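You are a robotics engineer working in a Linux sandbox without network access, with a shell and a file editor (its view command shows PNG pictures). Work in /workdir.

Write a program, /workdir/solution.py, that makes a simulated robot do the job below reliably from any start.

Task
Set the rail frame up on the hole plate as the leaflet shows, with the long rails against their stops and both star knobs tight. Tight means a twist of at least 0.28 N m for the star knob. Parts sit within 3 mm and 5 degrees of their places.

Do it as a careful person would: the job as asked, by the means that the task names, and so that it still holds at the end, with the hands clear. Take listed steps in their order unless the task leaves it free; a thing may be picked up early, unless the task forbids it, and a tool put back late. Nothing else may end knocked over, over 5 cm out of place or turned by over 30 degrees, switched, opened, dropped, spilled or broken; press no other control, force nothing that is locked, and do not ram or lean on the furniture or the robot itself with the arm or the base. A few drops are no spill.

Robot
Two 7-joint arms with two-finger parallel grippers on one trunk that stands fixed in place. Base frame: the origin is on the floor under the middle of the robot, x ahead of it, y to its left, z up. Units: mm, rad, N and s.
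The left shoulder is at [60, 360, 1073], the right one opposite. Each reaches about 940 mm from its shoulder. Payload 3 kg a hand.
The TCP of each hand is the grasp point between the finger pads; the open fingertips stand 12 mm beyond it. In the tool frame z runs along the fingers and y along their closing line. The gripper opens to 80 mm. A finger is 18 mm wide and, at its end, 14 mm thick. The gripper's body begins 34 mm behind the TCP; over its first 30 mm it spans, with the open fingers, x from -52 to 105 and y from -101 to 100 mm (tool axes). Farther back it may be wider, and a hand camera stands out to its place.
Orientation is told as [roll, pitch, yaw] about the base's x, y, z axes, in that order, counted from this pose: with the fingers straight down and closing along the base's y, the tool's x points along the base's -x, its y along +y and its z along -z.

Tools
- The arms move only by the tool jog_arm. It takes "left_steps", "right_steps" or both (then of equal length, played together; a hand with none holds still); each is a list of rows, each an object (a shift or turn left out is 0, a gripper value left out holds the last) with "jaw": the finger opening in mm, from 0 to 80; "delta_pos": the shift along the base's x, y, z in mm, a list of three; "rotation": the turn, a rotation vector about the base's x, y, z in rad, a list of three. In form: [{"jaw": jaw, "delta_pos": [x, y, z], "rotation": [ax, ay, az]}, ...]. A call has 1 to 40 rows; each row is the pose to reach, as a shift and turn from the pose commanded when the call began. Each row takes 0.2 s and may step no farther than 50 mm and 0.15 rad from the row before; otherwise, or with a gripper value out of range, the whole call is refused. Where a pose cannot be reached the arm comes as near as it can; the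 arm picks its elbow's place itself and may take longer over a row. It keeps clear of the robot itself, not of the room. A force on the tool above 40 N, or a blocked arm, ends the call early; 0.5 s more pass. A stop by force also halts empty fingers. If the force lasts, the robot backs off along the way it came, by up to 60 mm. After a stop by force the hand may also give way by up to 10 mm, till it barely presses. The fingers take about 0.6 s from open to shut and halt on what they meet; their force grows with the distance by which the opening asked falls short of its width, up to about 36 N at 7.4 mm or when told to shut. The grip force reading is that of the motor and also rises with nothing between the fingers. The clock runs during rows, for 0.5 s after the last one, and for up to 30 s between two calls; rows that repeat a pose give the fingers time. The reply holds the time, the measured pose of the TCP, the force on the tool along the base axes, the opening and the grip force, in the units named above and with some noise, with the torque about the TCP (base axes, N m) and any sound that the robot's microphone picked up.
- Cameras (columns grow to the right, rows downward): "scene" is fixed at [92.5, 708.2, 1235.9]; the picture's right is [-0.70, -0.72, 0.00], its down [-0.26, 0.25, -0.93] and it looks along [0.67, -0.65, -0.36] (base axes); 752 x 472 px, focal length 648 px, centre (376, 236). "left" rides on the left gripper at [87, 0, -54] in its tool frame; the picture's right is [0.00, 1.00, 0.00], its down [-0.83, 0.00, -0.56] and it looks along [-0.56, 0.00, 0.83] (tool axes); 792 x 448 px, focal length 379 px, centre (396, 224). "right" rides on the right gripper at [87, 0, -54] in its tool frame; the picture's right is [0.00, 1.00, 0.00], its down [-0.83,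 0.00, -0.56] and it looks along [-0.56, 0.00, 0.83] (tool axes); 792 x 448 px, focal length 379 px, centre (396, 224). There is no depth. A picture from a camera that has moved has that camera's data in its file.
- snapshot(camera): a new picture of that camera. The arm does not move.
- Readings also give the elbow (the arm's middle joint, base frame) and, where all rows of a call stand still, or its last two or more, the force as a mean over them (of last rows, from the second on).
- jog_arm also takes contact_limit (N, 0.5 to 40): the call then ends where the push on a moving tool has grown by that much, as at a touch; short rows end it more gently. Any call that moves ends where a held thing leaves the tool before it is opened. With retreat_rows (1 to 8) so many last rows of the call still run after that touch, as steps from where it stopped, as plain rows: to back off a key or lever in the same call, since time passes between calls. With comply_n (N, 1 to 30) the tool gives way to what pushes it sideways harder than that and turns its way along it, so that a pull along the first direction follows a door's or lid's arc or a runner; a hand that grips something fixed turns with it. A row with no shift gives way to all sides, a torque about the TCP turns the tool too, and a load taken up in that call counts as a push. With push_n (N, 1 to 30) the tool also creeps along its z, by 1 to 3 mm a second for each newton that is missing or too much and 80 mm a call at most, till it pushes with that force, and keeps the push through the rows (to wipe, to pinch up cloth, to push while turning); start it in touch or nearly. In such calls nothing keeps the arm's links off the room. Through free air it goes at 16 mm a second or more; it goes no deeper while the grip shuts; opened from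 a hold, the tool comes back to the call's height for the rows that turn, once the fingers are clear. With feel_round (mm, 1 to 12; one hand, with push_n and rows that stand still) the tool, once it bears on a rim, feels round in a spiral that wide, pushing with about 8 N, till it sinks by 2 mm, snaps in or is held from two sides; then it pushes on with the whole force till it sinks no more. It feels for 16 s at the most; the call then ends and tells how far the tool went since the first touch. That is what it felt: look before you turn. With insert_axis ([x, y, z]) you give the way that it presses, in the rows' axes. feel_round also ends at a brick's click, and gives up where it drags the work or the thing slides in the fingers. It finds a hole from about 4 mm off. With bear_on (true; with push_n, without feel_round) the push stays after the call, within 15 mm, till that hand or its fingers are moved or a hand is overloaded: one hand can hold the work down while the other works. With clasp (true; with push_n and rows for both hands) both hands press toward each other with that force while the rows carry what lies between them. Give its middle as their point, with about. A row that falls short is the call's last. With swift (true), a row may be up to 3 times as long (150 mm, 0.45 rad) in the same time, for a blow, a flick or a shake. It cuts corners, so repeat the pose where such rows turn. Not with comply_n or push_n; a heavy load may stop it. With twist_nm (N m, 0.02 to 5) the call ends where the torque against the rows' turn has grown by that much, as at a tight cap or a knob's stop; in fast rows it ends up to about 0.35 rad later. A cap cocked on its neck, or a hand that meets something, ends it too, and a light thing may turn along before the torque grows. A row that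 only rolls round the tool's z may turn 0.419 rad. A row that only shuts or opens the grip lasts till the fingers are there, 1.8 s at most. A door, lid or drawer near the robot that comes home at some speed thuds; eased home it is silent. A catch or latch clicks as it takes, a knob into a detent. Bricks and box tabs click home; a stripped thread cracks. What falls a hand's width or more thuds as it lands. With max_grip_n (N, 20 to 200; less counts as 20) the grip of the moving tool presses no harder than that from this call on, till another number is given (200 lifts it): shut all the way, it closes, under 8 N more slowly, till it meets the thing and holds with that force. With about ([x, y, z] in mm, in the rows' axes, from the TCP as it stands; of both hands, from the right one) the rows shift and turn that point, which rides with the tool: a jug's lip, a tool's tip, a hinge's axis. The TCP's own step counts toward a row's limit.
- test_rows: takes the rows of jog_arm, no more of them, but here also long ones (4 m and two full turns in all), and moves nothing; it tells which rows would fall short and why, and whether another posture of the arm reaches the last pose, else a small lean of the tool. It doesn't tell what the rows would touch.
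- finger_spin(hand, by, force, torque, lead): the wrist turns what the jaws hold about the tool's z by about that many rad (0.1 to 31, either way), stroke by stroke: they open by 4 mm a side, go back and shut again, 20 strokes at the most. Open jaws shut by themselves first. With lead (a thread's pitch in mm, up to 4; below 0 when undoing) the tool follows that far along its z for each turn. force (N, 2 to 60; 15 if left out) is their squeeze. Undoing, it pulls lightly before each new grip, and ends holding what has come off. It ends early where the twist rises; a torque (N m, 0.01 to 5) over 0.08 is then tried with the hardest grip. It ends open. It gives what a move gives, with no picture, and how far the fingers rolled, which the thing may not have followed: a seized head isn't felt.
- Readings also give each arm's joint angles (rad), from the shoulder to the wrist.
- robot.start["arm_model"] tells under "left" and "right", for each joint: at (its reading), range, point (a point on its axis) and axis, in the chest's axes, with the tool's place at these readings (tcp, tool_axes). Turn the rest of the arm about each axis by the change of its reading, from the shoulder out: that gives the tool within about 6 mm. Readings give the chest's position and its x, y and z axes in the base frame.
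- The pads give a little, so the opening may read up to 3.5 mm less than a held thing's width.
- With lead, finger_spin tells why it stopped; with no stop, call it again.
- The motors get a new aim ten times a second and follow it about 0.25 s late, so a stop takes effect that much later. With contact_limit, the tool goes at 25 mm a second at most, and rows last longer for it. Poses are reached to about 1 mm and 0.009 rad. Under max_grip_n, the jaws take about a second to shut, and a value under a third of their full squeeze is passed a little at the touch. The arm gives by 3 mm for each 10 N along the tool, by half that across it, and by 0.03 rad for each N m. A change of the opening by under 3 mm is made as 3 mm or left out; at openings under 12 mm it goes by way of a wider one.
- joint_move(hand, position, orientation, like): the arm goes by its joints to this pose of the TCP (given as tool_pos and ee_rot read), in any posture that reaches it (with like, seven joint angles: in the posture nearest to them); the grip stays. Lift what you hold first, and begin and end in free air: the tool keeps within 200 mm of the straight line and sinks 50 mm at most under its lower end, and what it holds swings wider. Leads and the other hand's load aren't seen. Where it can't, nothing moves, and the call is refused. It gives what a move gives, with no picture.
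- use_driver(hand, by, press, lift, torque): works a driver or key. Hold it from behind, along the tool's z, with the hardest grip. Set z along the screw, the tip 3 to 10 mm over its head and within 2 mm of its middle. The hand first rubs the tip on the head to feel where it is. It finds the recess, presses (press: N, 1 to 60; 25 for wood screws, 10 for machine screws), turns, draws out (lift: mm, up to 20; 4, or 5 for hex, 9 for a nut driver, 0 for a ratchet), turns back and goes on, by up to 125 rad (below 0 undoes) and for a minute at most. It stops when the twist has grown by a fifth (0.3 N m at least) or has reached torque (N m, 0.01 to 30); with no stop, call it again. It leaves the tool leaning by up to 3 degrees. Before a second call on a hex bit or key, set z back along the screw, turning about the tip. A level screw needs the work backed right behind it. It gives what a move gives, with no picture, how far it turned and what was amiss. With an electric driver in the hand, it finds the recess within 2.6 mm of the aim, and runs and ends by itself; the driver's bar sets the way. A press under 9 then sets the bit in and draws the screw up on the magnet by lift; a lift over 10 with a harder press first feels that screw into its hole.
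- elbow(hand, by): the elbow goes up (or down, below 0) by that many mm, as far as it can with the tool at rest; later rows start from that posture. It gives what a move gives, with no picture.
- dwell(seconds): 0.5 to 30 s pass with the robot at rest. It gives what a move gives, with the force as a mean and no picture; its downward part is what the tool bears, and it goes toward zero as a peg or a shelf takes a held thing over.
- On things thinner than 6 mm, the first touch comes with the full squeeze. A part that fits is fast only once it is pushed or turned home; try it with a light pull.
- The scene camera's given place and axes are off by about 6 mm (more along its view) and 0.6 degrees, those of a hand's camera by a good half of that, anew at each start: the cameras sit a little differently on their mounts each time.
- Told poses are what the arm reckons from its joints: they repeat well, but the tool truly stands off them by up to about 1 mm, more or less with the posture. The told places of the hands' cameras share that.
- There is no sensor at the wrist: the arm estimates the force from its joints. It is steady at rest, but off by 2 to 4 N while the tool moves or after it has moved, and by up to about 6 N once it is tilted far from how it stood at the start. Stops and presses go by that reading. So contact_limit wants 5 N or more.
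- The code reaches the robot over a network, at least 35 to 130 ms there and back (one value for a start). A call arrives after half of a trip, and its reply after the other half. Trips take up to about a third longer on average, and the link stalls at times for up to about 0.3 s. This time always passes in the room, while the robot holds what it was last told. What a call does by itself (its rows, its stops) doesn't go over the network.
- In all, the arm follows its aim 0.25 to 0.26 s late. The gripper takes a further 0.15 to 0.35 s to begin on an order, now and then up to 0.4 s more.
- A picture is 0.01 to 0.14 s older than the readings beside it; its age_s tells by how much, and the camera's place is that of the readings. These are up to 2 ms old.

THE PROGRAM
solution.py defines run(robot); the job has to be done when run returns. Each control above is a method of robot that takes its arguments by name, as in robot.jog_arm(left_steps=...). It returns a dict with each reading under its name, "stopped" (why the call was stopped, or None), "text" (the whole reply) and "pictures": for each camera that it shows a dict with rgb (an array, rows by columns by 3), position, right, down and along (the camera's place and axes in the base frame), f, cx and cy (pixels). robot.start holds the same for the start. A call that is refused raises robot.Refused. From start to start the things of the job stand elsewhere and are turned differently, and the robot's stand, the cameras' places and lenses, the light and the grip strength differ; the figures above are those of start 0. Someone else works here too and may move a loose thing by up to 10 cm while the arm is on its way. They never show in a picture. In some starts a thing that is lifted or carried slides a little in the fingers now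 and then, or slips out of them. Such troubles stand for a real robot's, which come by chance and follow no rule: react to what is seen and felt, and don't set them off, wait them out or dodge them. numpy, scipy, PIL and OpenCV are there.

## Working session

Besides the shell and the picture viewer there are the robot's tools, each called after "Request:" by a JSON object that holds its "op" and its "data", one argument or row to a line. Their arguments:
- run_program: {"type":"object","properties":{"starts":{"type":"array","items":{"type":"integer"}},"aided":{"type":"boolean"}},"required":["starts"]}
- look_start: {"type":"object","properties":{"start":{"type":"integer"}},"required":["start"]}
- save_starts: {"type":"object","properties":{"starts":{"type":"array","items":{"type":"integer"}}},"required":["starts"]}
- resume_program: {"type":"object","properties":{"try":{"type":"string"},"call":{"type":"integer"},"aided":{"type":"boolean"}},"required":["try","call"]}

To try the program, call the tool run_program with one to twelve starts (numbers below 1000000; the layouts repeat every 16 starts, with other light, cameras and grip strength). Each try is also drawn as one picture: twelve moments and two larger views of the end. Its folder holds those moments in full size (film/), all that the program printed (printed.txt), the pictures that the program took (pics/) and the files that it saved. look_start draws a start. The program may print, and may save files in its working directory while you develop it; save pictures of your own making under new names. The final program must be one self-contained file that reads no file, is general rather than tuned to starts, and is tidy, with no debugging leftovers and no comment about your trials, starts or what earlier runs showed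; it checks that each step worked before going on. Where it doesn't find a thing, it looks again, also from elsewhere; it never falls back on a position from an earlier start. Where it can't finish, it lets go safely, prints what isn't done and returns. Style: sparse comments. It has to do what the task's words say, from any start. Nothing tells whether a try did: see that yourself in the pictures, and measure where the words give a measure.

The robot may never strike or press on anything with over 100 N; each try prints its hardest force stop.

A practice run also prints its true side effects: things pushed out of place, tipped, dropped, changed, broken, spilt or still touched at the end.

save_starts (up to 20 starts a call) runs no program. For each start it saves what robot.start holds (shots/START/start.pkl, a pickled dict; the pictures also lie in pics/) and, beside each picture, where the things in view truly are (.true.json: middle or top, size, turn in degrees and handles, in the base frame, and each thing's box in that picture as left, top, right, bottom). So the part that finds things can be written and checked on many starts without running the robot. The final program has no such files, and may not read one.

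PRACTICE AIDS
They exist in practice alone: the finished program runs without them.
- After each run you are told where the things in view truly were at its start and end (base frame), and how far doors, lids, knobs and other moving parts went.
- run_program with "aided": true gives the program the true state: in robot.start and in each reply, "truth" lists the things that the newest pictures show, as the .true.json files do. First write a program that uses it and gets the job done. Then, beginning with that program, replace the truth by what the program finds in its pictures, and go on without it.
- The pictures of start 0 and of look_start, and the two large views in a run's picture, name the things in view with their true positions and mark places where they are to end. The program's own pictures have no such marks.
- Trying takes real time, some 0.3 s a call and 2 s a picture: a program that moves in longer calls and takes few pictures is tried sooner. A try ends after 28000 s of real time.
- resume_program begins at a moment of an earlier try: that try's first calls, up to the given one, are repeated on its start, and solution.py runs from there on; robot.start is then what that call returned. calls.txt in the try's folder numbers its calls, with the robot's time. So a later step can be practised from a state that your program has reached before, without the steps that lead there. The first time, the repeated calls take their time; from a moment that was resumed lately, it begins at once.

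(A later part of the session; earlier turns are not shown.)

Request:
{"op": "run_program", "data": {
  "starts": [100,101,102,104,107,109,111,114],
  "aided": true
}}

```text
start 100: the program ran to its end; ended at 50 s after 38 calls; force stops 0; side effects: none; picture: runs/008_start100/film.png
truly, at the start (base frame, mm): stop pin middle [780.0, 313.0, 775.0], turned -112.0 degrees; stop pin middle [761.0, 267.0, 775.0], turned -112.0 degrees; stop pin middle [826.0, 294.0, 775.0], turned -112.0 degrees; stop pin middle [808.0, 248.0, 775.0], turned -112.0 degrees; stop pin middle [873.0, 275.0, 775.0], turned -112.0 degrees; stop pin middle [854.0, 229.0, 775.0], turned -112.0 degrees; earth post middle [900.0, 210.0, 778.0], turned -112.0 degrees; long frame rail middle [591.0, 196.0, 755.0], turned -83.0 degrees; short frame rail middle [700.0, -248.0, 755.0], turned 0.0 degrees; clamp bar middle [834.0, -421.0, 756.0], turned -26.0 degrees; thrust washer middle [713.0, -361.0, 754.0], turned -116.0 degrees; long frame rail middle [611.0, -183.0, 755.0], turned -90.0 degrees; short frame rail middle [843.0, -259.0, 755.0], turned 23.0 degrees; clamp bar middle [810.0, -470.0, 756.0], turned -26.0 degrees; thrust washer middle [689.0, -410.0, 754.0], turned -116.0 degrees; star knob middle [681.0, 343.0, 757.0], turned -112.0 degrees
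truly, at the end (base frame, mm): stop pin middle [780.0, 313.0, 775.0], turned -112.0 degrees; stop pin middle [761.0, 267.0, 775.0], turned -112.0 degrees; stop pin middle [826.0, 294.0, 775.0], turned -112.0 degrees; stop pin middle [808.0, 248.0, 775.0], turned -112.0 degrees; stop pin middle [873.0, 275.0, 775.0], turned -112.0 degrees; stop pin middle [854.0, 229.0, 775.0], turned -112.0 degrees; earth post middle [900.0, 210.0, 778.0], turned -112.0 degrees; long frame rail middle [591.0, 196.0, 755.0], turned -83.0 degrees; short frame rail middle [700.0, -248.0, 755.0], turned 0.0 degrees; clamp bar middle [834.0, -421.0, 756.0], turned -26.0 degrees; thrust washer middle [713.0, -361.0, 754.0], turned -116.0 degrees; long frame rail middle [611.0, -183.0, 755.0], turned -90.0 degrees; short frame rail middle [843.0, -259.0, 755.0], turned 23.0 degrees; clamp bar middle [810.0, -470.0, 756.0], turned -26.0 degrees; thrust washer middle [689.0, -410.0, 754.0], turned -116.0 degrees; star knob middle [681.0, 343.0, 757.0], turned -112.0 degrees
; no clear posture reaches the last pose from here)', 'left hand would fall short': 'row 1 (row 1: the arm is stretched; short by 168.0 mm and 0.0 rad; no clear posture reaches the last pose from here)', 'truth': [{'name': 'stop pin', 'centre': [780.0, 313.0, 775.0], 'size': [25.0, 25.0, 58.0], 'yaw': -112.0, 'tilt': 0, 'foot_top_z': [746.0, 804.0]}, {'name': 'stop pin', 'centre': [761.0, 267.0, 775.0], 'size': [25.0, 25.0, 58.0], 'yaw': -112.0, 'tilt': 0, 'foot_top_z': [746.0, 804.0]}, {'name': 'stop pin', 'centre': [826.0, 294.0, 775.0], 'size': [25.0, 25.0, 58.0], 'yaw': -112.0, 'tilt': 0, 'foot_top_z': [746.0, 804.0]}, {'name': 'stop pin', 'centre': [808.0, 248.0, 775.0], 'size': [25.0, 25.0, 58.0], 'yaw': -112.0, 'tilt':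 0, 'foot_top_z': [746.0, 804.0]}, {'name': 'stop pin', 'centre': [873.0, 275.0, 775.0], 'size': [25.0, 25.0, 58.0], 'yaw': -112.0, 'tilt': 0, 'foot_top_z': [746.0, 804.0]}, {'name': 'stop pin', 'centre': [854.0, 229.0, 775.0], 'size': [25.0, 25.0, 58.0], 'yaw': -112.0, 'tilt': 0, 'foot_top_z': [746.0, 804.0]}, {'name': 'earth post', 'centre': [900.0, 210.0, 778.0], 'size': [26.0, 26.0, 64.0], 'yaw': -112.0, 'tilt': 0, 'foot_top_z': [746.0, 810.0]}, {'name': 'long frame rail', 'centre': [591.0, 196.0, 755.0], 'size': [324.0, 40.0, 30.0], 'yaw': -83.0, 'tilt': 0, 'foot_top_z': [740.0, 770.0]}, {'name': 'short frame rail', 'centre': [700.0, -248.0, 755.0], 'size': [93.0, 40.0, 30.0], 'yaw': 0.0, 'tilt': 0, 'foot_top_z': [740.0, 770.0]}, {'name': 'clamp bar', 'centre': [834.0, -421.0, 756.0], 'size': [160.0, 25.0, 12.0], 'yaw': -26.0, 'tilt': 0, 'foot_top_z': [750.0, 762.0]}, {'name': 'thrust washer', 'centre': [713.0, -361.0, 754.0], 'size': [30.0, 30.0, 8.0], 'yaw': -116.0, 'tilt': 0, 'foot_top_z': [750.0, 758.0]}, {'name': 'long frame rail', 'centre': [611.0, -183.0, 755.0], 'size': [324.0, 40.0, 30.0], 'yaw': -90.0, 'tilt': 0, 'foot_top_z': [740.0, 770.0]}, {'name': 'short frame rail', 'centre': [843.0, -259.0, 755.0], 'size': [93.0, 40.0, 30.0], 'yaw': 23.0, 'tilt': 0, 'foot_top_z': [740.0, 770.0]}, {'name': 'clamp bar', 'centre': [810.0, -470.0, 756.0], 'size': [160.0, 25.0, 12.0], 'yaw': -26.0, 'tilt': 0, 'foot_top_z': [750.0, 762.0]}, {'name': 'thrust washer', 'centre': [689.0, -410.0, 754.0], 'size': [30.0, 30.0, 8.0], 'yaw': -116.0, 'tilt': 0, 'foot_top_z': [750.0, 758.0]}, {'name': 'star knob', 'centre': [681.0, 343.0, 757.0], 'size': [42.0, 41.0, 35.0], 'yaw': -112.0, 'tilt': 0, 'foot_top_z': [740.0, 775.0]}], 'pictures': {}}

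start 101: the program ran to its end; ended at 49 s after 38 calls; force stops 0; side effects: none; picture: runs/008_start101/film.png
truly, at the start (base frame, mm): stop pin middle [722.0, 290.0, 775.0], turned -76.0 degrees; stop pin middle [734.0, 241.0, 775.0], turned -76.0 degrees; stop pin middle [771.0, 302.0, 775.0], turned -76.0 degrees; stop pin middle [783.0, 253.0, 775.0], turned -76.0 degrees; stop pin middle [820.0, 314.0, 775.0], turned -76.0 degrees; stop pin middle [831.0, 265.0, 775.0], turned -76.0 degrees; earth post middle [880.0, 277.0, 778.0], turned -76.0 degrees; long frame rail middle [633.0, 203.0, 755.0], turned -95.0 degrees; short frame rail middle [688.0, -263.0, 755.0], turned 9.0 degrees; clamp bar middle [799.0, -404.0, 756.0], turned -13.0 degrees; thrust washer middle [668.0, -373.0, 754.0], turned -103.0 degrees; long frame rail middle [584.0, -139.0, 755.0], turned -85.0 degrees; short frame rail middle [838.0, -302.0, 755.0], turned -2.0 degrees; clamp bar middle [786.0, -457.0, 756.0], turned -13.0 degrees; thrust washer middle [655.0, -426.0, 754.0], turned -103.0 degrees; star knob middle [678.0, 412.0, 757.0], turned -123.0 degrees
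truly, at the end (base frame, mm): stop pin middle [722.0, 290.0, 775.0], turned -76.0 degrees; stop pin middle [734.0, 241.0, 775.0], turned -76.0 degrees; stop pin middle [771.0, 302.0, 775.0], turned -76.0 degrees; stop pin middle [783.0, 253.0, 775.0], turned -76.0 degrees; stop pin middle [820.0, 314.0, 775.0], turned -76.0 degrees; stop pin middle [831.0, 265.0, 775.0], turned -76.0 degrees; earth post middle [880.0, 277.0, 778.0], turned -76.0 degrees; long frame rail middle [633.0, 203.0, 755.0], turned -95.0 degrees; short frame rail middle [688.0, -263.0, 755.0], turned 9.0 degrees; clamp bar middle [799.0, -404.0, 756.0], turned -13.0 degrees; thrust washer middle [668.0, -373.0, 754.0], turned -103.0 degrees; long frame rail middle [584.0, -139.0, 755.0], turned -85.0 degrees; short frame rail middle [838.0, -302.0, 755.0], turned -2.0 degrees; clamp bar middle [786.0, -457.0, 756.0], turned -13.0 degrees; thrust washer middle [655.0, -426.0, 754.0], turned -103.0 degrees; star knob middle [678.0, 412.0, 757.0], turned -123.0 degrees
0.0 rad; no clear posture reaches the last pose from here)', 'left hand would fall short': 'row 1 (row 1: the arm is stretched; short by 169.0 mm and 0.0 rad; no clear posture reaches the last pose from here)', 'truth': [{'name': 'stop pin', 'centre': [722.0, 290.0, 775.0], 'size': [25.0, 25.0, 58.0], 'yaw': -76.0, 'tilt': 0, 'foot_top_z': [746.0, 804.0]}, {'name': 'stop pin', 'centre': [734.0, 241.0, 775.0], 'size': [25.0, 25.0, 58.0], 'yaw': -76.0, 'tilt': 0, 'foot_top_z': [746.0, 804.0]}, {'name': 'stop pin', 'centre': [771.0, 302.0, 775.0], 'size': [25.0, 25.0, 58.0], 'yaw': -76.0, 'tilt': 0, 'foot_top_z': [746.0, 804.0]}, {'name': 'stop pin', 'centre': [783.0, 253.0, 775.0], 'size': [25.0, 25.0, 58.0], 'yaw': -76.0, 'tilt':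 0, 'foot_top_z': [746.0, 804.0]}, {'name': 'stop pin', 'centre': [820.0, 314.0, 775.0], 'size': [25.0, 25.0, 58.0], 'yaw': -76.0, 'tilt': 0, 'foot_top_z': [746.0, 804.0]}, {'name': 'stop pin', 'centre': [831.0, 265.0, 775.0], 'size': [25.0, 25.0, 58.0], 'yaw': -76.0, 'tilt': 0, 'foot_top_z': [746.0, 804.0]}, {'name': 'earth post', 'centre': [880.0, 277.0, 778.0], 'size': [26.0, 26.0, 64.0], 'yaw': -76.0, 'tilt': 0, 'foot_top_z': [746.0, 810.0]}, {'name': 'long frame rail', 'centre': [633.0, 203.0, 755.0], 'size': [324.0, 40.0, 30.0], 'yaw': -95.0, 'tilt': 0, 'foot_top_z': [740.0, 770.0]}, {'name': 'short frame rail', 'centre': [688.0, -263.0, 755.0], 'size': [93.0, 40.0, 30.0], 'yaw': 9.0, 'tilt': 0, 'foot_top_z': [740.0, 770.0]}, {'name': 'clamp bar', 'centre': [799.0, -404.0, 756.0], 'size': [160.0, 25.0, 12.0], 'yaw': -13.0, 'tilt': 0, 'foot_top_z': [750.0, 762.0]}, {'name': 'thrust washer', 'centre': [668.0, -373.0, 754.0], 'size': [30.0, 30.0, 8.0], 'yaw': -103.0, 'tilt': 0, 'foot_top_z': [750.0, 758.0]}, {'name': 'long frame rail', 'centre': [584.0, -139.0, 755.0], 'size': [324.0, 40.0, 30.0], 'yaw': -85.0, 'tilt': 0, 'foot_top_z': [740.0, 770.0]}, {'name': 'short frame rail', 'centre': [838.0, -302.0, 755.0], 'size': [93.0, 40.0, 30.0], 'yaw': -2.0, 'tilt': 0, 'foot_top_z': [740.0, 770.0]}, {'name': 'clamp bar', 'centre': [786.0, -457.0, 756.0], 'size': [160.0, 25.0, 12.0], 'yaw': -13.0, 'tilt': 0, 'foot_top_z': [750.0, 762.0]}, {'name': 'thrust washer', 'centre': [655.0, -426.0, 754.0], 'size': [30.0, 30.0, 8.0], 'yaw': -103.0, 'tilt': 0, 'foot_top_z': [750.0, 758.0]}, {'name': 'star knob', 'centre': [678.0, 412.0, 757.0], 'size': [42.0, 41.0, 35.0], 'yaw': -123.0, 'tilt': 0, 'foot_top_z': [740.0, 775.0]}], 'pictures': {}}

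start 102: the program ran to its end; ended at 51 s after 38 calls; force stops 0; side effects: none; picture: runs/008_start102/film.png
truly, at the start (base frame, mm): stop pin middle [735.0, 298.0, 775.0], turned -106.0 degrees; stop pin middle [722.0, 250.0, 775.0], turned -106.0 degrees; stop pin middle [783.0, 285.0, 775.0], turned -106.0 degrees; stop pin middle [770.0, 236.0, 775.0], turned -106.0 degrees; stop pin middle [831.0, 271.0, 775.0], turned -106.0 degrees; stop pin middle [818.0, 223.0, 775.0], turned -106.0 degrees; earth post middle [866.0, 210.0, 778.0], turned -106.0 degrees; long frame rail middle [604.0, 155.0, 755.0], turned -88.0 degrees; short frame rail middle [681.0, -282.0, 755.0], turned 23.0 degrees; clamp bar middle [832.0, -427.0, 756.0], turned -23.0 degrees; thrust washer middle [708.0, -373.0, 754.0], turned -113.0 degrees; long frame rail middle [577.0, -215.0, 755.0], turned -92.0 degrees; short frame rail middle [843.0, -297.0, 755.0], turned 3.0 degrees; clamp bar middle [811.0, -477.0, 756.0], turned -23.0 degrees; thrust washer middle [686.0, -424.0, 754.0], turned -113.0 degrees; star knob middle [611.0, 375.0, 757.0], turned -110.0 degrees
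truly, at the end (base frame, mm): stop pin middle [735.0, 298.0, 775.0], turned -106.0 degrees; stop pin middle [722.0, 250.0, 775.0], turned -106.0 degrees; stop pin middle [783.0, 285.0, 775.0], turned -106.0 degrees; stop pin middle [770.0, 236.0, 775.0], turned -106.0 degrees; stop pin middle [831.0, 271.0, 775.0], turned -106.0 degrees; stop pin middle [818.0, 223.0, 775.0], turned -106.0 degrees; earth post middle [866.0, 210.0, 778.0], turned -106.0 degrees; long frame rail middle [604.0, 155.0, 755.0], turned -88.0 degrees; short frame rail middle [681.0, -282.0, 755.0], turned 23.0 degrees; clamp bar middle [832.0, -427.0, 756.0], turned -23.0 degrees; thrust washer middle [708.0, -373.0, 754.0], turned -113.0 degrees; long frame rail middle [577.0, -215.0, 755.0], turned -92.0 degrees; short frame rail middle [843.0, -297.0, 755.0], turned 3.0 degrees; clamp bar middle [811.0, -477.0, 756.0], turned -23.0 degrees; thrust washer middle [686.0, -424.0, 754.0], turned -113.0 degrees; star knob middle [611.0, 375.0, 757.0], turned -110.0 degrees
; no clear posture reaches the last pose from here)', 'left hand would fall short': 'row 1 (row 1: the arm is stretched; short by 169.0 mm and 0.0 rad; no clear posture reaches the last pose from here)', 'truth': [{'name': 'stop pin', 'centre': [735.0, 298.0, 775.0], 'size': [25.0, 25.0, 58.0], 'yaw': -106.0, 'tilt': 0, 'foot_top_z': [746.0, 804.0]}, {'name': 'stop pin', 'centre': [722.0, 250.0, 775.0], 'size': [25.0, 25.0, 58.0], 'yaw': -106.0, 'tilt': 0, 'foot_top_z': [746.0, 804.0]}, {'name': 'stop pin', 'centre': [783.0, 285.0, 775.0], 'size': [25.0, 25.0, 58.0], 'yaw': -106.0, 'tilt': 0, 'foot_top_z': [746.0, 804.0]}, {'name': 'stop pin', 'centre': [770.0, 236.0, 775.0], 'size': [25.0, 25.0, 58.0], 'yaw': -106.0, 'tilt':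 0, 'foot_top_z': [746.0, 804.0]}, {'name': 'stop pin', 'centre': [831.0, 271.0, 775.0], 'size': [25.0, 25.0, 58.0], 'yaw': -106.0, 'tilt': 0, 'foot_top_z': [746.0, 804.0]}, {'name': 'stop pin', 'centre': [818.0, 223.0, 775.0], 'size': [25.0, 25.0, 58.0], 'yaw': -106.0, 'tilt': 0, 'foot_top_z': [746.0, 804.0]}, {'name': 'earth post', 'centre': [866.0, 210.0, 778.0], 'size': [26.0, 26.0, 64.0], 'yaw': -106.0, 'tilt': 0, 'foot_top_z': [746.0, 810.0]}, {'name': 'long frame rail', 'centre': [604.0, 155.0, 755.0], 'size': [324.0, 40.0, 30.0], 'yaw': -88.0, 'tilt': 0, 'foot_top_z': [740.0, 770.0]}, {'name': 'short frame rail', 'centre': [681.0, -282.0, 755.0], 'size': [93.0, 40.0, 30.0], 'yaw': 23.0, 'tilt': 0, 'foot_top_z': [740.0, 770.0]}, {'name': 'clamp bar', 'centre': [832.0, -427.0, 756.0], 'size': [160.0, 25.0, 12.0], 'yaw': -23.0, 'tilt': 0, 'foot_top_z': [750.0, 762.0]}, {'name': 'thrust washer', 'centre': [708.0, -373.0, 754.0], 'size': [30.0, 30.0, 8.0], 'yaw': -113.0, 'tilt': 0, 'foot_top_z': [750.0, 758.0]}, {'name': 'long frame rail', 'centre': [577.0, -215.0, 755.0], 'size': [324.0, 40.0, 30.0], 'yaw': -92.0, 'tilt': 0, 'foot_top_z': [740.0, 770.0]}, {'name': 'short frame rail', 'centre': [843.0, -297.0, 755.0], 'size': [93.0, 40.0, 30.0], 'yaw': 3.0, 'tilt': 0, 'foot_top_z': [740.0, 770.0]}, {'name': 'clamp bar', 'centre': [811.0, -477.0, 756.0], 'size': [160.0, 25.0, 12.0], 'yaw': -23.0, 'tilt': 0, 'foot_top_z': [750.0, 762.0]}, {'name': 'thrust washer', 'centre': [686.0, -424.0, 754.0], 'size': [30.0, 30.0, 8.0], 'yaw': -113.0, 'tilt': 0, 'foot_top_z': [750.0, 758.0]}, {'name': 'star knob', 'centre': [611.0, 375.0, 757.0], 'size': [42.0, 41.0, 35.0], 'yaw': -110.0, 'tilt': 0, 'foot_top_z': [740.0, 775.0]}], 'pictures': {}}

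start 104: the program ran to its end; ended at 48 s after 38 calls; force stops 0; side effects: none; picture: runs/008_start104/film.png
truly, at the start (base frame, mm): stop pin middle [659.0, 309.0, 775.0], turned -90.0 degrees; stop pin middle [659.0, 259.0, 775.0], turned -90.0 degrees; stop pin middle [709.0, 308.0, 775.0], turned -90.0 degrees; stop pin middle [709.0, 258.0, 775.0], turned -90.0 degrees; stop pin middle [759.0, 308.0, 775.0], turned -90.0 degrees; stop pin middle [759.0, 258.0, 775.0], turned -90.0 degrees; earth post middle [809.0, 258.0, 778.0], turned -90.0 degrees; long frame rail middle [584.0, 198.0, 755.0], turned -93.0 degrees; short frame rail middle [698.0, -276.0, 755.0], turned 3.0 degrees; clamp bar middle [878.0, -386.0, 756.0], turned 24.0 degrees; thrust washer middle [755.0, -440.0, 754.0], turned -66.0 degrees; long frame rail middle [583.0, -200.0, 755.0], turned -92.0 degrees; short frame rail middle [839.0, -292.0, 755.0], turned -11.0 degrees; clamp bar middle [900.0, -436.0, 756.0], turned 24.0 degrees; thrust washer middle [777.0, -490.0, 754.0], turned -66.0 degrees; star knob middle [706.0, 394.0, 757.0], turned -115.0 degrees
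truly, at the end (base frame, mm): stop pin middle [659.0, 309.0, 775.0], turned -90.0 degrees; stop pin middle [659.0, 259.0, 775.0], turned -90.0 degrees; stop pin middle [709.0, 308.0, 775.0], turned -90.0 degrees; stop pin middle [709.0, 258.0, 775.0], turned -90.0 degrees; stop pin middle [759.0, 308.0, 775.0], turned -90.0 degrees; stop pin middle [759.0, 258.0, 775.0], turned -90.0 degrees; earth post middle [809.0, 258.0, 778.0], turned -90.0 degrees; long frame rail middle [584.0, 198.0, 755.0], turned -93.0 degrees; short frame rail middle [698.0, -276.0, 755.0], turned 3.0 degrees; clamp bar middle [878.0, -386.0, 756.0], turned 24.0 degrees; thrust washer middle [755.0, -440.0, 754.0], turned -66.0 degrees; long frame rail middle [583.0, -200.0, 755.0], turned -92.0 degrees; short frame rail middle [839.0, -292.0, 755.0], turned -11.0 degrees; clamp bar middle [900.0, -436.0, 756.0], turned 24.0 degrees; thrust washer middle [777.0, -490.0, 754.0], turned -66.0 degrees; star knob middle [706.0, 394.0, 757.0], turned -115.0 degrees
nd 0.0 rad; no clear posture reaches the last pose from here)', 'left hand would fall short': 'row 1 (row 1: the arm is stretched; short by 168.0 mm and 0.0 rad; no clear posture reaches the last pose from here)', 'truth': [{'name': 'stop pin', 'centre': [659.0, 309.0, 775.0], 'size': [25.0, 25.0, 58.0], 'yaw': -90.0, 'tilt': 0, 'foot_top_z': [746.0, 804.0]}, {'name': 'stop pin', 'centre': [659.0, 259.0, 775.0], 'size': [25.0, 25.0, 58.0], 'yaw': -90.0, 'tilt': 0, 'foot_top_z': [746.0, 804.0]}, {'name': 'stop pin', 'centre': [709.0, 308.0, 775.0], 'size': [25.0, 25.0, 58.0], 'yaw': -90.0, 'tilt': 0, 'foot_top_z': [746.0, 804.0]}, {'name': 'stop pin', 'centre': [709.0, 258.0, 775.0], 'size': [25.0, 25.0, 58.0], 'yaw': -90.0, 'tilt':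 0, 'foot_top_z': [746.0, 804.0]}, {'name': 'stop pin', 'centre': [759.0, 308.0, 775.0], 'size': [25.0, 25.0, 58.0], 'yaw': -90.0, 'tilt': 0, 'foot_top_z': [746.0, 804.0]}, {'name': 'stop pin', 'centre': [759.0, 258.0, 775.0], 'size': [25.0, 25.0, 58.0], 'yaw': -90.0, 'tilt': 0, 'foot_top_z': [746.0, 804.0]}, {'name': 'earth post', 'centre': [809.0, 258.0, 778.0], 'size': [26.0, 26.0, 64.0], 'yaw': -90.0, 'tilt': 0, 'foot_top_z': [746.0, 810.0]}, {'name': 'long frame rail', 'centre': [584.0, 198.0, 755.0], 'size': [324.0, 40.0, 30.0], 'yaw': -93.0, 'tilt': 0, 'foot_top_z': [740.0, 770.0]}, {'name': 'short frame rail', 'centre': [698.0, -276.0, 755.0], 'size': [93.0, 40.0, 30.0], 'yaw': 3.0, 'tilt': 0, 'foot_top_z': [740.0, 770.0]}, {'name': 'clamp bar', 'centre': [878.0, -386.0, 756.0], 'size': [160.0, 25.0, 12.0], 'yaw': 24.0, 'tilt': 0, 'foot_top_z': [750.0, 762.0]}, {'name': 'thrust washer', 'centre': [755.0, -440.0, 754.0], 'size': [30.0, 30.0, 8.0], 'yaw': -66.0, 'tilt': 0, 'foot_top_z': [750.0, 758.0]}, {'name': 'long frame rail', 'centre': [583.0, -200.0, 755.0], 'size': [324.0, 40.0, 30.0], 'yaw': -92.0, 'tilt': 0, 'foot_top_z': [740.0, 770.0]}, {'name': 'short frame rail', 'centre': [839.0, -292.0, 755.0], 'size': [93.0, 40.0, 30.0], 'yaw': -11.0, 'tilt': 0, 'foot_top_z': [740.0, 770.0]}, {'name': 'clamp bar', 'centre': [900.0, -436.0, 756.0], 'size': [160.0, 25.0, 12.0], 'yaw': 24.0, 'tilt': 0, 'foot_top_z': [750.0, 762.0]}, {'name': 'thrust washer', 'centre': [777.0, -490.0, 754.0], 'size': [30.0, 30.0, 8.0], 'yaw': -66.0, 'tilt': 0, 'foot_top_z': [750.0, 758.0]}, {'name': 'star knob', 'centre': [706.0, 394.0, 757.0], 'size': [42.0, 41.0, 35.0], 'yaw': -115.0, 'tilt': 0, 'foot_top_z': [740.0, 775.0]}], 'pictures': {}}

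start 107: the program ran to its end; ended at 51 s after 38 calls; force stops 0; side effects: none; picture: runs/008_start107/film.png
truly, at the start (base frame, mm): stop pin middle [702.0, 307.0, 775.0], turned -97.0 degrees; stop pin middle [695.0, 258.0, 775.0], turned -97.0 degrees; stop pin middle [751.0, 301.0, 775.0], turned -97.0 degrees; stop pin middle [745.0, 252.0, 775.0], turned -97.0 degrees; stop pin middle [801.0, 295.0, 775.0], turned -97.0 degrees; stop pin middle [795.0, 245.0, 775.0], turned -97.0 degrees; earth post middle [844.0, 239.0, 778.0], turned -97.0 degrees; long frame rail middle [604.0, 229.0, 755.0], turned -86.0 degrees; short frame rail middle [706.0, -289.0, 755.0], turned 3.0 degrees; clamp bar middle [847.0, -412.0, 756.0], turned -10.0 degrees; thrust washer middle [714.0, -388.0, 754.0], turned -100.0 degrees; long frame rail middle [592.0, -192.0, 755.0], turned -82.0 degrees; short frame rail middle [906.0, -267.0, 755.0], turned 4.0 degrees; clamp bar middle [837.0, -466.0, 756.0], turned -10.0 degrees; thrust washer middle [704.0, -442.0, 754.0], turned -100.0 degrees; star knob middle [702.0, 424.0, 757.0], turned -80.0 degrees
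truly, at the end (base frame, mm): stop pin middle [702.0, 307.0, 775.0], turned -97.0 degrees; stop pin middle [695.0, 258.0, 775.0], turned -97.0 degrees; stop pin middle [751.0, 301.0, 775.0], turned -97.0 degrees; stop pin middle [745.0, 252.0, 775.0], turned -97.0 degrees; stop pin middle [801.0, 295.0, 775.0], turned -97.0 degrees; stop pin middle [795.0, 245.0, 775.0], turned -97.0 degrees; earth post middle [844.0, 239.0, 778.0], turned -97.0 degrees; long frame rail middle [604.0, 229.0, 755.0], turned -86.0 degrees; short frame rail middle [706.0, -289.0, 755.0], turned 3.0 degrees; clamp bar middle [847.0, -412.0, 756.0], turned -10.0 degrees; thrust washer middle [714.0, -388.0, 754.0], turned -100.0 degrees; long frame rail middle [592.0, -192.0, 755.0], turned -82.0 degrees; short frame rail middle [906.0, -267.0, 755.0], turned 4.0 degrees; clamp bar middle [837.0, -466.0, 756.0], turned -10.0 degrees; thrust washer middle [704.0, -442.0, 754.0], turned -100.0 degrees; star knob middle [702.0, 424.0, 757.0], turned -80.0 degrees
d 0.0 rad; no clear posture reaches the last pose from here)', 'left hand would fall short': 'row 1 (row 1: the arm is stretched; short by 169.0 mm and 0.0 rad; no clear posture reaches the last pose from here)', 'truth': [{'name': 'stop pin', 'centre': [702.0, 307.0, 775.0], 'size': [25.0, 25.0, 58.0], 'yaw': -97.0, 'tilt': 0, 'foot_top_z': [746.0, 804.0]}, {'name': 'stop pin', 'centre': [695.0, 258.0, 775.0], 'size': [25.0, 25.0, 58.0], 'yaw': -97.0, 'tilt': 0, 'foot_top_z': [746.0, 804.0]}, {'name': 'stop pin', 'centre': [751.0, 301.0, 775.0], 'size': [25.0, 25.0, 58.0], 'yaw': -97.0, 'tilt': 0, 'foot_top_z': [746.0, 804.0]}, {'name': 'stop pin', 'centre': [745.0, 252.0, 775.0], 'size': [25.0, 25.0, 58.0], 'yaw': -97.0, 'tilt':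 0, 'foot_top_z': [746.0, 804.0]}, {'name': 'stop pin', 'centre': [801.0, 295.0, 775.0], 'size': [25.0, 25.0, 58.0], 'yaw': -97.0, 'tilt': 0, 'foot_top_z': [746.0, 804.0]}, {'name': 'stop pin', 'centre': [795.0, 245.0, 775.0], 'size': [25.0, 25.0, 58.0], 'yaw': -97.0, 'tilt': 0, 'foot_top_z': [746.0, 804.0]}, {'name': 'earth post', 'centre': [844.0, 239.0, 778.0], 'size': [26.0, 26.0, 64.0], 'yaw': -97.0, 'tilt': 0, 'foot_top_z': [746.0, 810.0]}, {'name': 'long frame rail', 'centre': [604.0, 229.0, 755.0], 'size': [324.0, 40.0, 30.0], 'yaw': -86.0, 'tilt': 0, 'foot_top_z': [740.0, 770.0]}, {'name': 'short frame rail', 'centre': [706.0, -289.0, 755.0], 'size': [93.0, 40.0, 30.0], 'yaw': 3.0, 'tilt': 0, 'foot_top_z': [740.0, 770.0]}, {'name': 'clamp bar', 'centre': [847.0, -412.0, 756.0], 'size': [160.0, 25.0, 12.0], 'yaw': -10.0, 'tilt': 0, 'foot_top_z': [750.0, 762.0]}, {'name': 'thrust washer', 'centre': [714.0, -388.0, 754.0], 'size': [30.0, 30.0, 8.0], 'yaw': -100.0, 'tilt': 0, 'foot_top_z': [750.0, 758.0]}, {'name': 'long frame rail', 'centre': [592.0, -192.0, 755.0], 'size': [324.0, 40.0, 30.0], 'yaw': -82.0, 'tilt': 0, 'foot_top_z': [740.0, 770.0]}, {'name': 'short frame rail', 'centre': [906.0, -267.0, 755.0], 'size': [93.0, 40.0, 30.0], 'yaw': 4.0, 'tilt': 0, 'foot_top_z': [740.0, 770.0]}, {'name': 'clamp bar', 'centre': [837.0, -466.0, 756.0], 'size': [160.0, 25.0, 12.0], 'yaw': -10.0, 'tilt': 0, 'foot_top_z': [750.0, 762.0]}, {'name': 'thrust washer', 'centre': [704.0, -442.0, 754.0], 'size': [30.0, 30.0, 8.0], 'yaw': -100.0, 'tilt': 0, 'foot_top_z': [750.0, 758.0]}, {'name': 'star knob', 'centre': [702.0, 424.0, 757.0], 'size': [42.0, 41.0, 35.0], 'yaw': -80.0, 'tilt': 0, 'foot_top_z': [740.0, 775.0]}], 'pictures': {}}

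start 109: the program ran to its end; ended at 51 s after 38 calls; force stops 0; side effects: none; picture: runs/008_start109/film.png
truly, at the start (base frame, mm): stop pin middle [687.0, 294.0, 775.0], turned -89.0 degrees; stop pin middle [688.0, 244.0, 775.0], turned -89.0 degrees; stop pin middle [737.0, 295.0, 775.0], turned -89.0 degrees; stop pin middle [738.0, 245.0, 775.0], turned -89.0 degrees; stop pin middle [787.0, 297.0, 775.0], turned -89.0 degrees; stop pin middle [788.0, 247.0, 775.0], turned -89.0 degrees; earth post middle [838.0, 248.0, 778.0], turned -89.0 degrees; long frame rail middle [595.0, 167.0, 755.0], turned -85.0 degrees; short frame rail middle [701.0, -263.0, 755.0], turned -3.0 degrees; clamp bar middle [836.0, -425.0, 756.0], turned -26.0 degrees; thrust washer middle [714.0, -366.0, 754.0], turned -116.0 degrees; long frame rail middle [599.0, -202.0, 755.0], turned -91.0 degrees; short frame rail middle [850.0, -282.0, 755.0], turned 15.0 degrees; clamp bar middle [812.0, -475.0, 756.0], turned -26.0 degrees; thrust washer middle [690.0, -416.0, 754.0], turned -116.0 degrees; star knob middle [647.0, 423.0, 757.0], turned -72.0 degrees
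truly, at the end (base frame, mm): stop pin middle [687.0, 294.0, 775.0], turned -89.0 degrees; stop pin middle [688.0, 244.0, 775.0], turned -89.0 degrees; stop pin middle [737.0, 295.0, 775.0], turned -89.0 degrees; stop pin middle [738.0, 245.0, 775.0], turned -89.0 degrees; stop pin middle [787.0, 297.0, 775.0], turned -89.0 degrees; stop pin middle [788.0, 247.0, 775.0], turned -89.0 degrees; earth post middle [838.0, 248.0, 778.0], turned -89.0 degrees; long frame rail middle [595.0, 167.0, 755.0], turned -85.0 degrees; short frame rail middle [701.0, -263.0, 755.0], turned -3.0 degrees; clamp bar middle [836.0, -425.0, 756.0], turned -26.0 degrees; thrust washer middle [714.0, -366.0, 754.0], turned -116.0 degrees; long frame rail middle [599.0, -202.0, 755.0], turned -91.0 degrees; short frame rail middle [850.0, -282.0, 755.0], turned 15.0 degrees; clamp bar middle [812.0, -475.0, 756.0], turned -26.0 degrees; thrust washer middle [690.0, -416.0, 754.0], turned -116.0 degrees; star knob middle [647.0, 423.0, 757.0], turned -72.0 degrees
0.0 rad; no clear posture reaches the last pose from here)', 'left hand would fall short': 'row 1 (row 1: the arm is stretched; short by 169.0 mm and 0.0 rad; no clear posture reaches the last pose from here)', 'truth': [{'name': 'stop pin', 'centre': [687.0, 294.0, 775.0], 'size': [25.0, 25.0, 58.0], 'yaw': -89.0, 'tilt': 0, 'foot_top_z': [746.0, 804.0]}, {'name': 'stop pin', 'centre': [688.0, 244.0, 775.0], 'size': [25.0, 25.0, 58.0], 'yaw': -89.0, 'tilt': 0, 'foot_top_z': [746.0, 804.0]}, {'name': 'stop pin', 'centre': [737.0, 295.0, 775.0], 'size': [25.0, 25.0, 58.0], 'yaw': -89.0, 'tilt': 0, 'foot_top_z': [746.0, 804.0]}, {'name': 'stop pin', 'centre': [738.0, 245.0, 775.0], 'size': [25.0, 25.0, 58.0], 'yaw': -89.0, 'tilt':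 0, 'foot_top_z': [746.0, 804.0]}, {'name': 'stop pin', 'centre': [787.0, 297.0, 775.0], 'size': [25.0, 25.0, 58.0], 'yaw': -89.0, 'tilt': 0, 'foot_top_z': [746.0, 804.0]}, {'name': 'stop pin', 'centre': [788.0, 247.0, 775.0], 'size': [25.0, 25.0, 58.0], 'yaw': -89.0, 'tilt': 0, 'foot_top_z': [746.0, 804.0]}, {'name': 'earth post', 'centre': [838.0, 248.0, 778.0], 'size': [26.0, 26.0, 64.0], 'yaw': -89.0, 'tilt': 0, 'foot_top_z': [746.0, 810.0]}, {'name': 'long frame rail', 'centre': [595.0, 167.0, 755.0], 'size': [324.0, 40.0, 30.0], 'yaw': -85.0, 'tilt': 0, 'foot_top_z': [740.0, 770.0]}, {'name': 'short frame rail', 'centre': [701.0, -263.0, 755.0], 'size': [93.0, 40.0, 30.0], 'yaw': -3.0, 'tilt': 0, 'foot_top_z': [740.0, 770.0]}, {'name': 'clamp bar', 'centre': [836.0, -425.0, 756.0], 'size': [160.0, 25.0, 12.0], 'yaw': -26.0, 'tilt': 0, 'foot_top_z': [750.0, 762.0]}, {'name': 'thrust washer', 'centre': [714.0, -366.0, 754.0], 'size': [30.0, 30.0, 8.0], 'yaw': -116.0, 'tilt': 0, 'foot_top_z': [750.0, 758.0]}, {'name': 'long frame rail', 'centre': [599.0, -202.0, 755.0], 'size': [324.0, 40.0, 30.0], 'yaw': -91.0, 'tilt': 0, 'foot_top_z': [740.0, 770.0]}, {'name': 'short frame rail', 'centre': [850.0, -282.0, 755.0], 'size': [93.0, 40.0, 30.0], 'yaw': 15.0, 'tilt': 0, 'foot_top_z': [740.0, 770.0]}, {'name': 'clamp bar', 'centre': [812.0, -475.0, 756.0], 'size': [160.0, 25.0, 12.0], 'yaw': -26.0, 'tilt': 0, 'foot_top_z': [750.0, 762.0]}, {'name': 'thrust washer', 'centre': [690.0, -416.0, 754.0], 'size': [30.0, 30.0, 8.0], 'yaw': -116.0, 'tilt': 0, 'foot_top_z': [750.0, 758.0]}, {'name': 'star knob', 'centre': [647.0, 423.0, 757.0], 'size': [42.0, 41.0, 35.0], 'yaw': -72.0, 'tilt': 0, 'foot_top_z': [740.0, 775.0]}], 'pictures': {}}

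start 111: the program ran to its end; ended at 50 s after 38 calls; force stops 0; side effects: none; picture: runs/008_start111/film.png
truly, at the start (base frame, mm): stop pin middle [746.0, 322.0, 775.0], turned -104.0 degrees; stop pin middle [734.0, 274.0, 775.0], turned -104.0 degrees; stop pin middle [795.0, 310.0, 775.0], turned -104.0 degrees; stop pin middle [782.0, 261.0, 775.0], turned -104.0 degrees; stop pin middle [843.0, 297.0, 775.0], turned -104.0 degrees; stop pin middle [831.0, 249.0, 775.0], turned -104.0 degrees; earth post middle [879.0, 236.0, 778.0], turned -104.0 degrees; long frame rail middle [571.0, 136.0, 755.0], turned -91.0 degrees; short frame rail middle [707.0, -288.0, 755.0], turned 6.0 degrees; clamp bar middle [834.0, -393.0, 756.0], turned 20.0 degrees; thrust washer middle [707.0, -439.0, 754.0], turned -70.0 degrees; long frame rail middle [596.0, -217.0, 755.0], turned -83.0 degrees; short frame rail middle [828.0, -285.0, 755.0], turned 20.0 degrees; clamp bar middle [853.0, -445.0, 756.0], turned 20.0 degrees; thrust washer middle [726.0, -491.0, 754.0], turned -70.0 degrees; star knob middle [744.0, 421.0, 757.0], turned -102.0 degrees
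truly, at the end (base frame, mm): stop pin middle [746.0, 322.0, 775.0], turned -104.0 degrees; stop pin middle [734.0, 274.0, 775.0], turned -104.0 degrees; stop pin middle [795.0, 310.0, 775.0], turned -104.0 degrees; stop pin middle [782.0, 261.0, 775.0], turned -104.0 degrees; stop pin middle [843.0, 297.0, 775.0], turned -104.0 degrees; stop pin middle [831.0, 249.0, 775.0], turned -104.0 degrees; earth post middle [879.0, 236.0, 778.0], turned -104.0 degrees; long frame rail middle [571.0, 136.0, 755.0], turned -91.0 degrees; short frame rail middle [707.0, -288.0, 755.0], turned 6.0 degrees; clamp bar middle [834.0, -393.0, 756.0], turned 20.0 degrees; thrust washer middle [707.0, -439.0, 754.0], turned -70.0 degrees; long frame rail middle [596.0, -217.0, 755.0], turned -83.0 degrees; short frame rail middle [828.0, -285.0, 755.0], turned 20.0 degrees; clamp bar middle [853.0, -445.0, 756.0], turned 20.0 degrees; thrust washer middle [726.0, -491.0, 754.0], turned -70.0 degrees; star knob middle [744.0, 421.0, 757.0], turned -102.0 degrees
 rad; no clear posture reaches the last pose from here)', 'left hand would fall short': 'row 1 (row 1: the arm is stretched; short by 169.0 mm and 0.0 rad; no clear posture reaches the last pose from here)', 'truth': [{'name': 'stop pin', 'centre': [746.0, 322.0, 775.0], 'size': [25.0, 25.0, 58.0], 'yaw': -104.0, 'tilt': 0, 'foot_top_z': [746.0, 804.0]}, {'name': 'stop pin', 'centre': [734.0, 274.0, 775.0], 'size': [25.0, 25.0, 58.0], 'yaw': -104.0, 'tilt': 0, 'foot_top_z': [746.0, 804.0]}, {'name': 'stop pin', 'centre': [795.0, 310.0, 775.0], 'size': [25.0, 25.0, 58.0], 'yaw': -104.0, 'tilt': 0, 'foot_top_z': [746.0, 804.0]}, {'name': 'stop pin', 'centre': [782.0, 261.0, 775.0], 'size': [25.0, 25.0, 58.0], 'yaw': -104.0, 'tilt':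 0, 'foot_top_z': [746.0, 804.0]}, {'name': 'stop pin', 'centre': [843.0, 297.0, 775.0], 'size': [25.0, 25.0, 58.0], 'yaw': -104.0, 'tilt': 0, 'foot_top_z': [746.0, 804.0]}, {'name': 'stop pin', 'centre': [831.0, 249.0, 775.0], 'size': [25.0, 25.0, 58.0], 'yaw': -104.0, 'tilt': 0, 'foot_top_z': [746.0, 804.0]}, {'name': 'earth post', 'centre': [879.0, 236.0, 778.0], 'size': [26.0, 26.0, 64.0], 'yaw': -104.0, 'tilt': 0, 'foot_top_z': [746.0, 810.0]}, {'name': 'long frame rail', 'centre': [571.0, 136.0, 755.0], 'size': [324.0, 40.0, 30.0], 'yaw': -91.0, 'tilt': 0, 'foot_top_z': [740.0, 770.0]}, {'name': 'short frame rail', 'centre': [707.0, -288.0, 755.0], 'size': [93.0, 40.0, 30.0], 'yaw': 6.0, 'tilt': 0, 'foot_top_z': [740.0, 770.0]}, {'name': 'clamp bar', 'centre': [834.0, -393.0, 756.0], 'size': [160.0, 25.0, 12.0], 'yaw': 20.0, 'tilt': 0, 'foot_top_z': [750.0, 762.0]}, {'name': 'thrust washer', 'centre': [707.0, -439.0, 754.0], 'size': [30.0, 30.0, 8.0], 'yaw': -70.0, 'tilt': 0, 'foot_top_z': [750.0, 758.0]}, {'name': 'long frame rail', 'centre': [596.0, -217.0, 755.0], 'size': [324.0, 40.0, 30.0], 'yaw': -83.0, 'tilt': 0, 'foot_top_z': [740.0, 770.0]}, {'name': 'short frame rail', 'centre': [828.0, -285.0, 755.0], 'size': [93.0, 40.0, 30.0], 'yaw': 20.0, 'tilt': 0, 'foot_top_z': [740.0, 770.0]}, {'name': 'clamp bar', 'centre': [853.0, -445.0, 756.0], 'size': [160.0, 25.0, 12.0], 'yaw': 20.0, 'tilt': 0, 'foot_top_z': [750.0, 762.0]}, {'name': 'thrust washer', 'centre': [726.0, -491.0, 754.0], 'size': [30.0, 30.0, 8.0], 'yaw': -70.0, 'tilt': 0, 'foot_top_z': [750.0, 758.0]}, {'name': 'star knob', 'centre': [744.0, 421.0, 757.0], 'size': [42.0, 41.0, 35.0], 'yaw': -102.0, 'tilt': 0, 'foot_top_z': [740.0, 775.0]}], 'pictures': {}}

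start 114: the program ran to its end; ended at 49 s after 38 calls; force stops 0; side effects: none; picture: runs/008_start114/film.png
truly, at the start (base frame, mm): stop pin middle [710.0, 299.0, 775.0], turned -80.0 degrees; stop pin middle [718.0, 249.0, 775.0], turned -80.0 degrees; stop pin middle [759.0, 307.0, 775.0], turned -80.0 degrees; stop pin middle [767.0, 258.0, 775.0], turned -80.0 degrees; stop pin middle [808.0, 315.0, 775.0], turned -80.0 degrees; stop pin middle [817.0, 266.0, 775.0], turned -80.0 degrees; earth post middle [866.0, 274.0, 778.0], turned -80.0 degrees; long frame rail middle [592.0, 179.0, 755.0], turned -94.0 degrees; short frame rail middle [700.0, -264.0, 755.0], turned 8.0 degrees; clamp bar middle [863.0, -393.0, 756.0], turned 2.0 degrees; thrust washer middle [728.0, -398.0, 754.0], turned -88.0 degrees; long frame rail middle [610.0, -197.0, 755.0], turned -89.0 degrees; short frame rail middle [820.0, -331.0, 755.0], turned 1.0 degrees; clamp bar middle [865.0, -448.0, 756.0], turned 2.0 degrees; thrust washer middle [730.0, -453.0, 754.0], turned -88.0 degrees; star knob middle [743.0, 390.0, 757.0], turned -88.0 degrees
truly, at the end (base frame, mm): stop pin middle [710.0, 299.0, 775.0], turned -80.0 degrees; stop pin middle [718.0, 249.0, 775.0], turned -80.0 degrees; stop pin middle [759.0, 307.0, 775.0], turned -80.0 degrees; stop pin middle [767.0, 258.0, 775.0], turned -80.0 degrees; stop pin middle [808.0, 315.0, 775.0], turned -80.0 degrees; stop pin middle [817.0, 266.0, 775.0], turned -80.0 degrees; earth post middle [866.0, 274.0, 778.0], turned -80.0 degrees; long frame rail middle [592.0, 179.0, 755.0], turned -94.0 degrees; short frame rail middle [700.0, -264.0, 755.0], turned 8.0 degrees; clamp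 bar middle [863.0, -393.0, 756.0], turned 2.0 degrees; thrust washer middle [728.0, -398.0, 754.0], turned -88.0 degrees; long frame rail middle [610.0, -197.0, 755.0], turned -89.0 degrees; short frame rail middle [820.0, -331.0, 755.0], turned 1.0 degrees; clamp bar middle [865.0, -448.0, 756.0], turned 2.0 degrees; thrust washer middle [730.0, -453.0, 754.0], turned -88.0 degrees; star knob middle [743.0, 390.0, 757.0], turned -88.0 degrees
 mm and 0.0 rad; no clear posture reaches the last pose from here)', 'left hand would fall short': 'row 1 (row 1: the arm is stretched; short by 169.0 mm and 0.0 rad; no clear posture reaches the last pose from here)', 'truth': [{'name': 'stop pin', 'centre': [710.0, 299.0, 775.0], 'size': [25.0, 25.0, 58.0], 'yaw': -80.0, 'tilt': 0, 'foot_top_z': [746.0, 804.0]}, {'name': 'stop pin', 'centre': [718.0, 249.0, 775.0], 'size': [25.0, 25.0, 58.0], 'yaw': -80.0, 'tilt': 0, 'foot_top_z': [746.0, 804.0]}, {'name': 'stop pin', 'centre': [759.0, 307.0, 775.0], 'size': [25.0, 25.0, 58.0], 'yaw': -80.0, 'tilt': 0, 'foot_top_z': [746.0, 804.0]}, {'name': 'stop pin', 'centre': [767.0, 258.0, 775.0], 'size': [25.0, 25.0, 58.0], 'yaw': -80.0, 'tilt': 0, 'foot_top_z': [746.0, 804.0]}, {'name': 'stop pin', 'centre': [808.0, 315.0, 775.0], 'size': [25.0, 25.0, 58.0], 'yaw': -80.0, 'tilt': 0, 'foot_top_z': [746.0, 804.0]}, {'name': 'stop pin', 'centre': [817.0, 266.0, 775.0], 'size': [25.0, 25.0, 58.0], 'yaw': -80.0, 'tilt': 0, 'foot_top_z': [746.0, 804.0]}, {'name': 'earth post', 'centre': [866.0, 274.0, 778.0], 'size': [26.0, 26.0, 64.0], 'yaw': -80.0, 'tilt': 0, 'foot_top_z': [746.0, 810.0]}, {'name': 'long frame rail', 'centre': [592.0, 179.0, 755.0], 'size': [324.0, 40.0, 30.0], 'yaw': -94.0, 'tilt': 0, 'foot_top_z': [740.0, 770.0]}, {'name':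 'short frame rail', 'centre': [700.0, -264.0, 755.0], 'size': [93.0, 40.0, 30.0], 'yaw': 8.0, 'tilt': 0, 'foot_top_z': [740.0, 770.0]}, {'name': 'clamp bar', 'centre': [863.0, -393.0, 756.0], 'size': [160.0, 25.0, 12.0], 'yaw': 2.0, 'tilt': 0, 'foot_top_z': [750.0, 762.0]}, {'name': 'thrust washer', 'centre': [728.0, -398.0, 754.0], 'size': [30.0, 30.0, 8.0], 'yaw': -88.0, 'tilt': 0, 'foot_top_z': [750.0, 758.0]}, {'name': 'long frame rail', 'centre': [610.0, -197.0, 755.0], 'size': [324.0, 40.0, 30.0], 'yaw': -89.0, 'tilt': 0, 'foot_top_z': [740.0, 770.0]}, {'name': 'short frame rail', 'centre': [820.0, -331.0, 755.0], 'size': [93.0, 40.0, 30.0], 'yaw': 1.0, 'tilt': 0, 'foot_top_z': [740.0, 770.0]}, {'name': 'clamp bar', 'centre': [865.0, -448.0, 756.0], 'size': [160.0, 25.0, 12.0], 'yaw': 2.0, 'tilt': 0, 'foot_top_z': [750.0, 762.0]}, {'name': 'thrust washer', 'centre': [730.0, -453.0, 754.0], 'size': [30.0, 30.0, 8.0], 'yaw': -88.0, 'tilt': 0, 'foot_top_z': [750.0, 758.0]}, {'name': 'star knob', 'centre': [743.0, 390.0, 757.0], 'size': [42.0, 41.0, 35.0], 'yaw': -88.0, 'tilt': 0, 'foot_top_z': [740.0, 775.0]}], 'pictures': {}}
```

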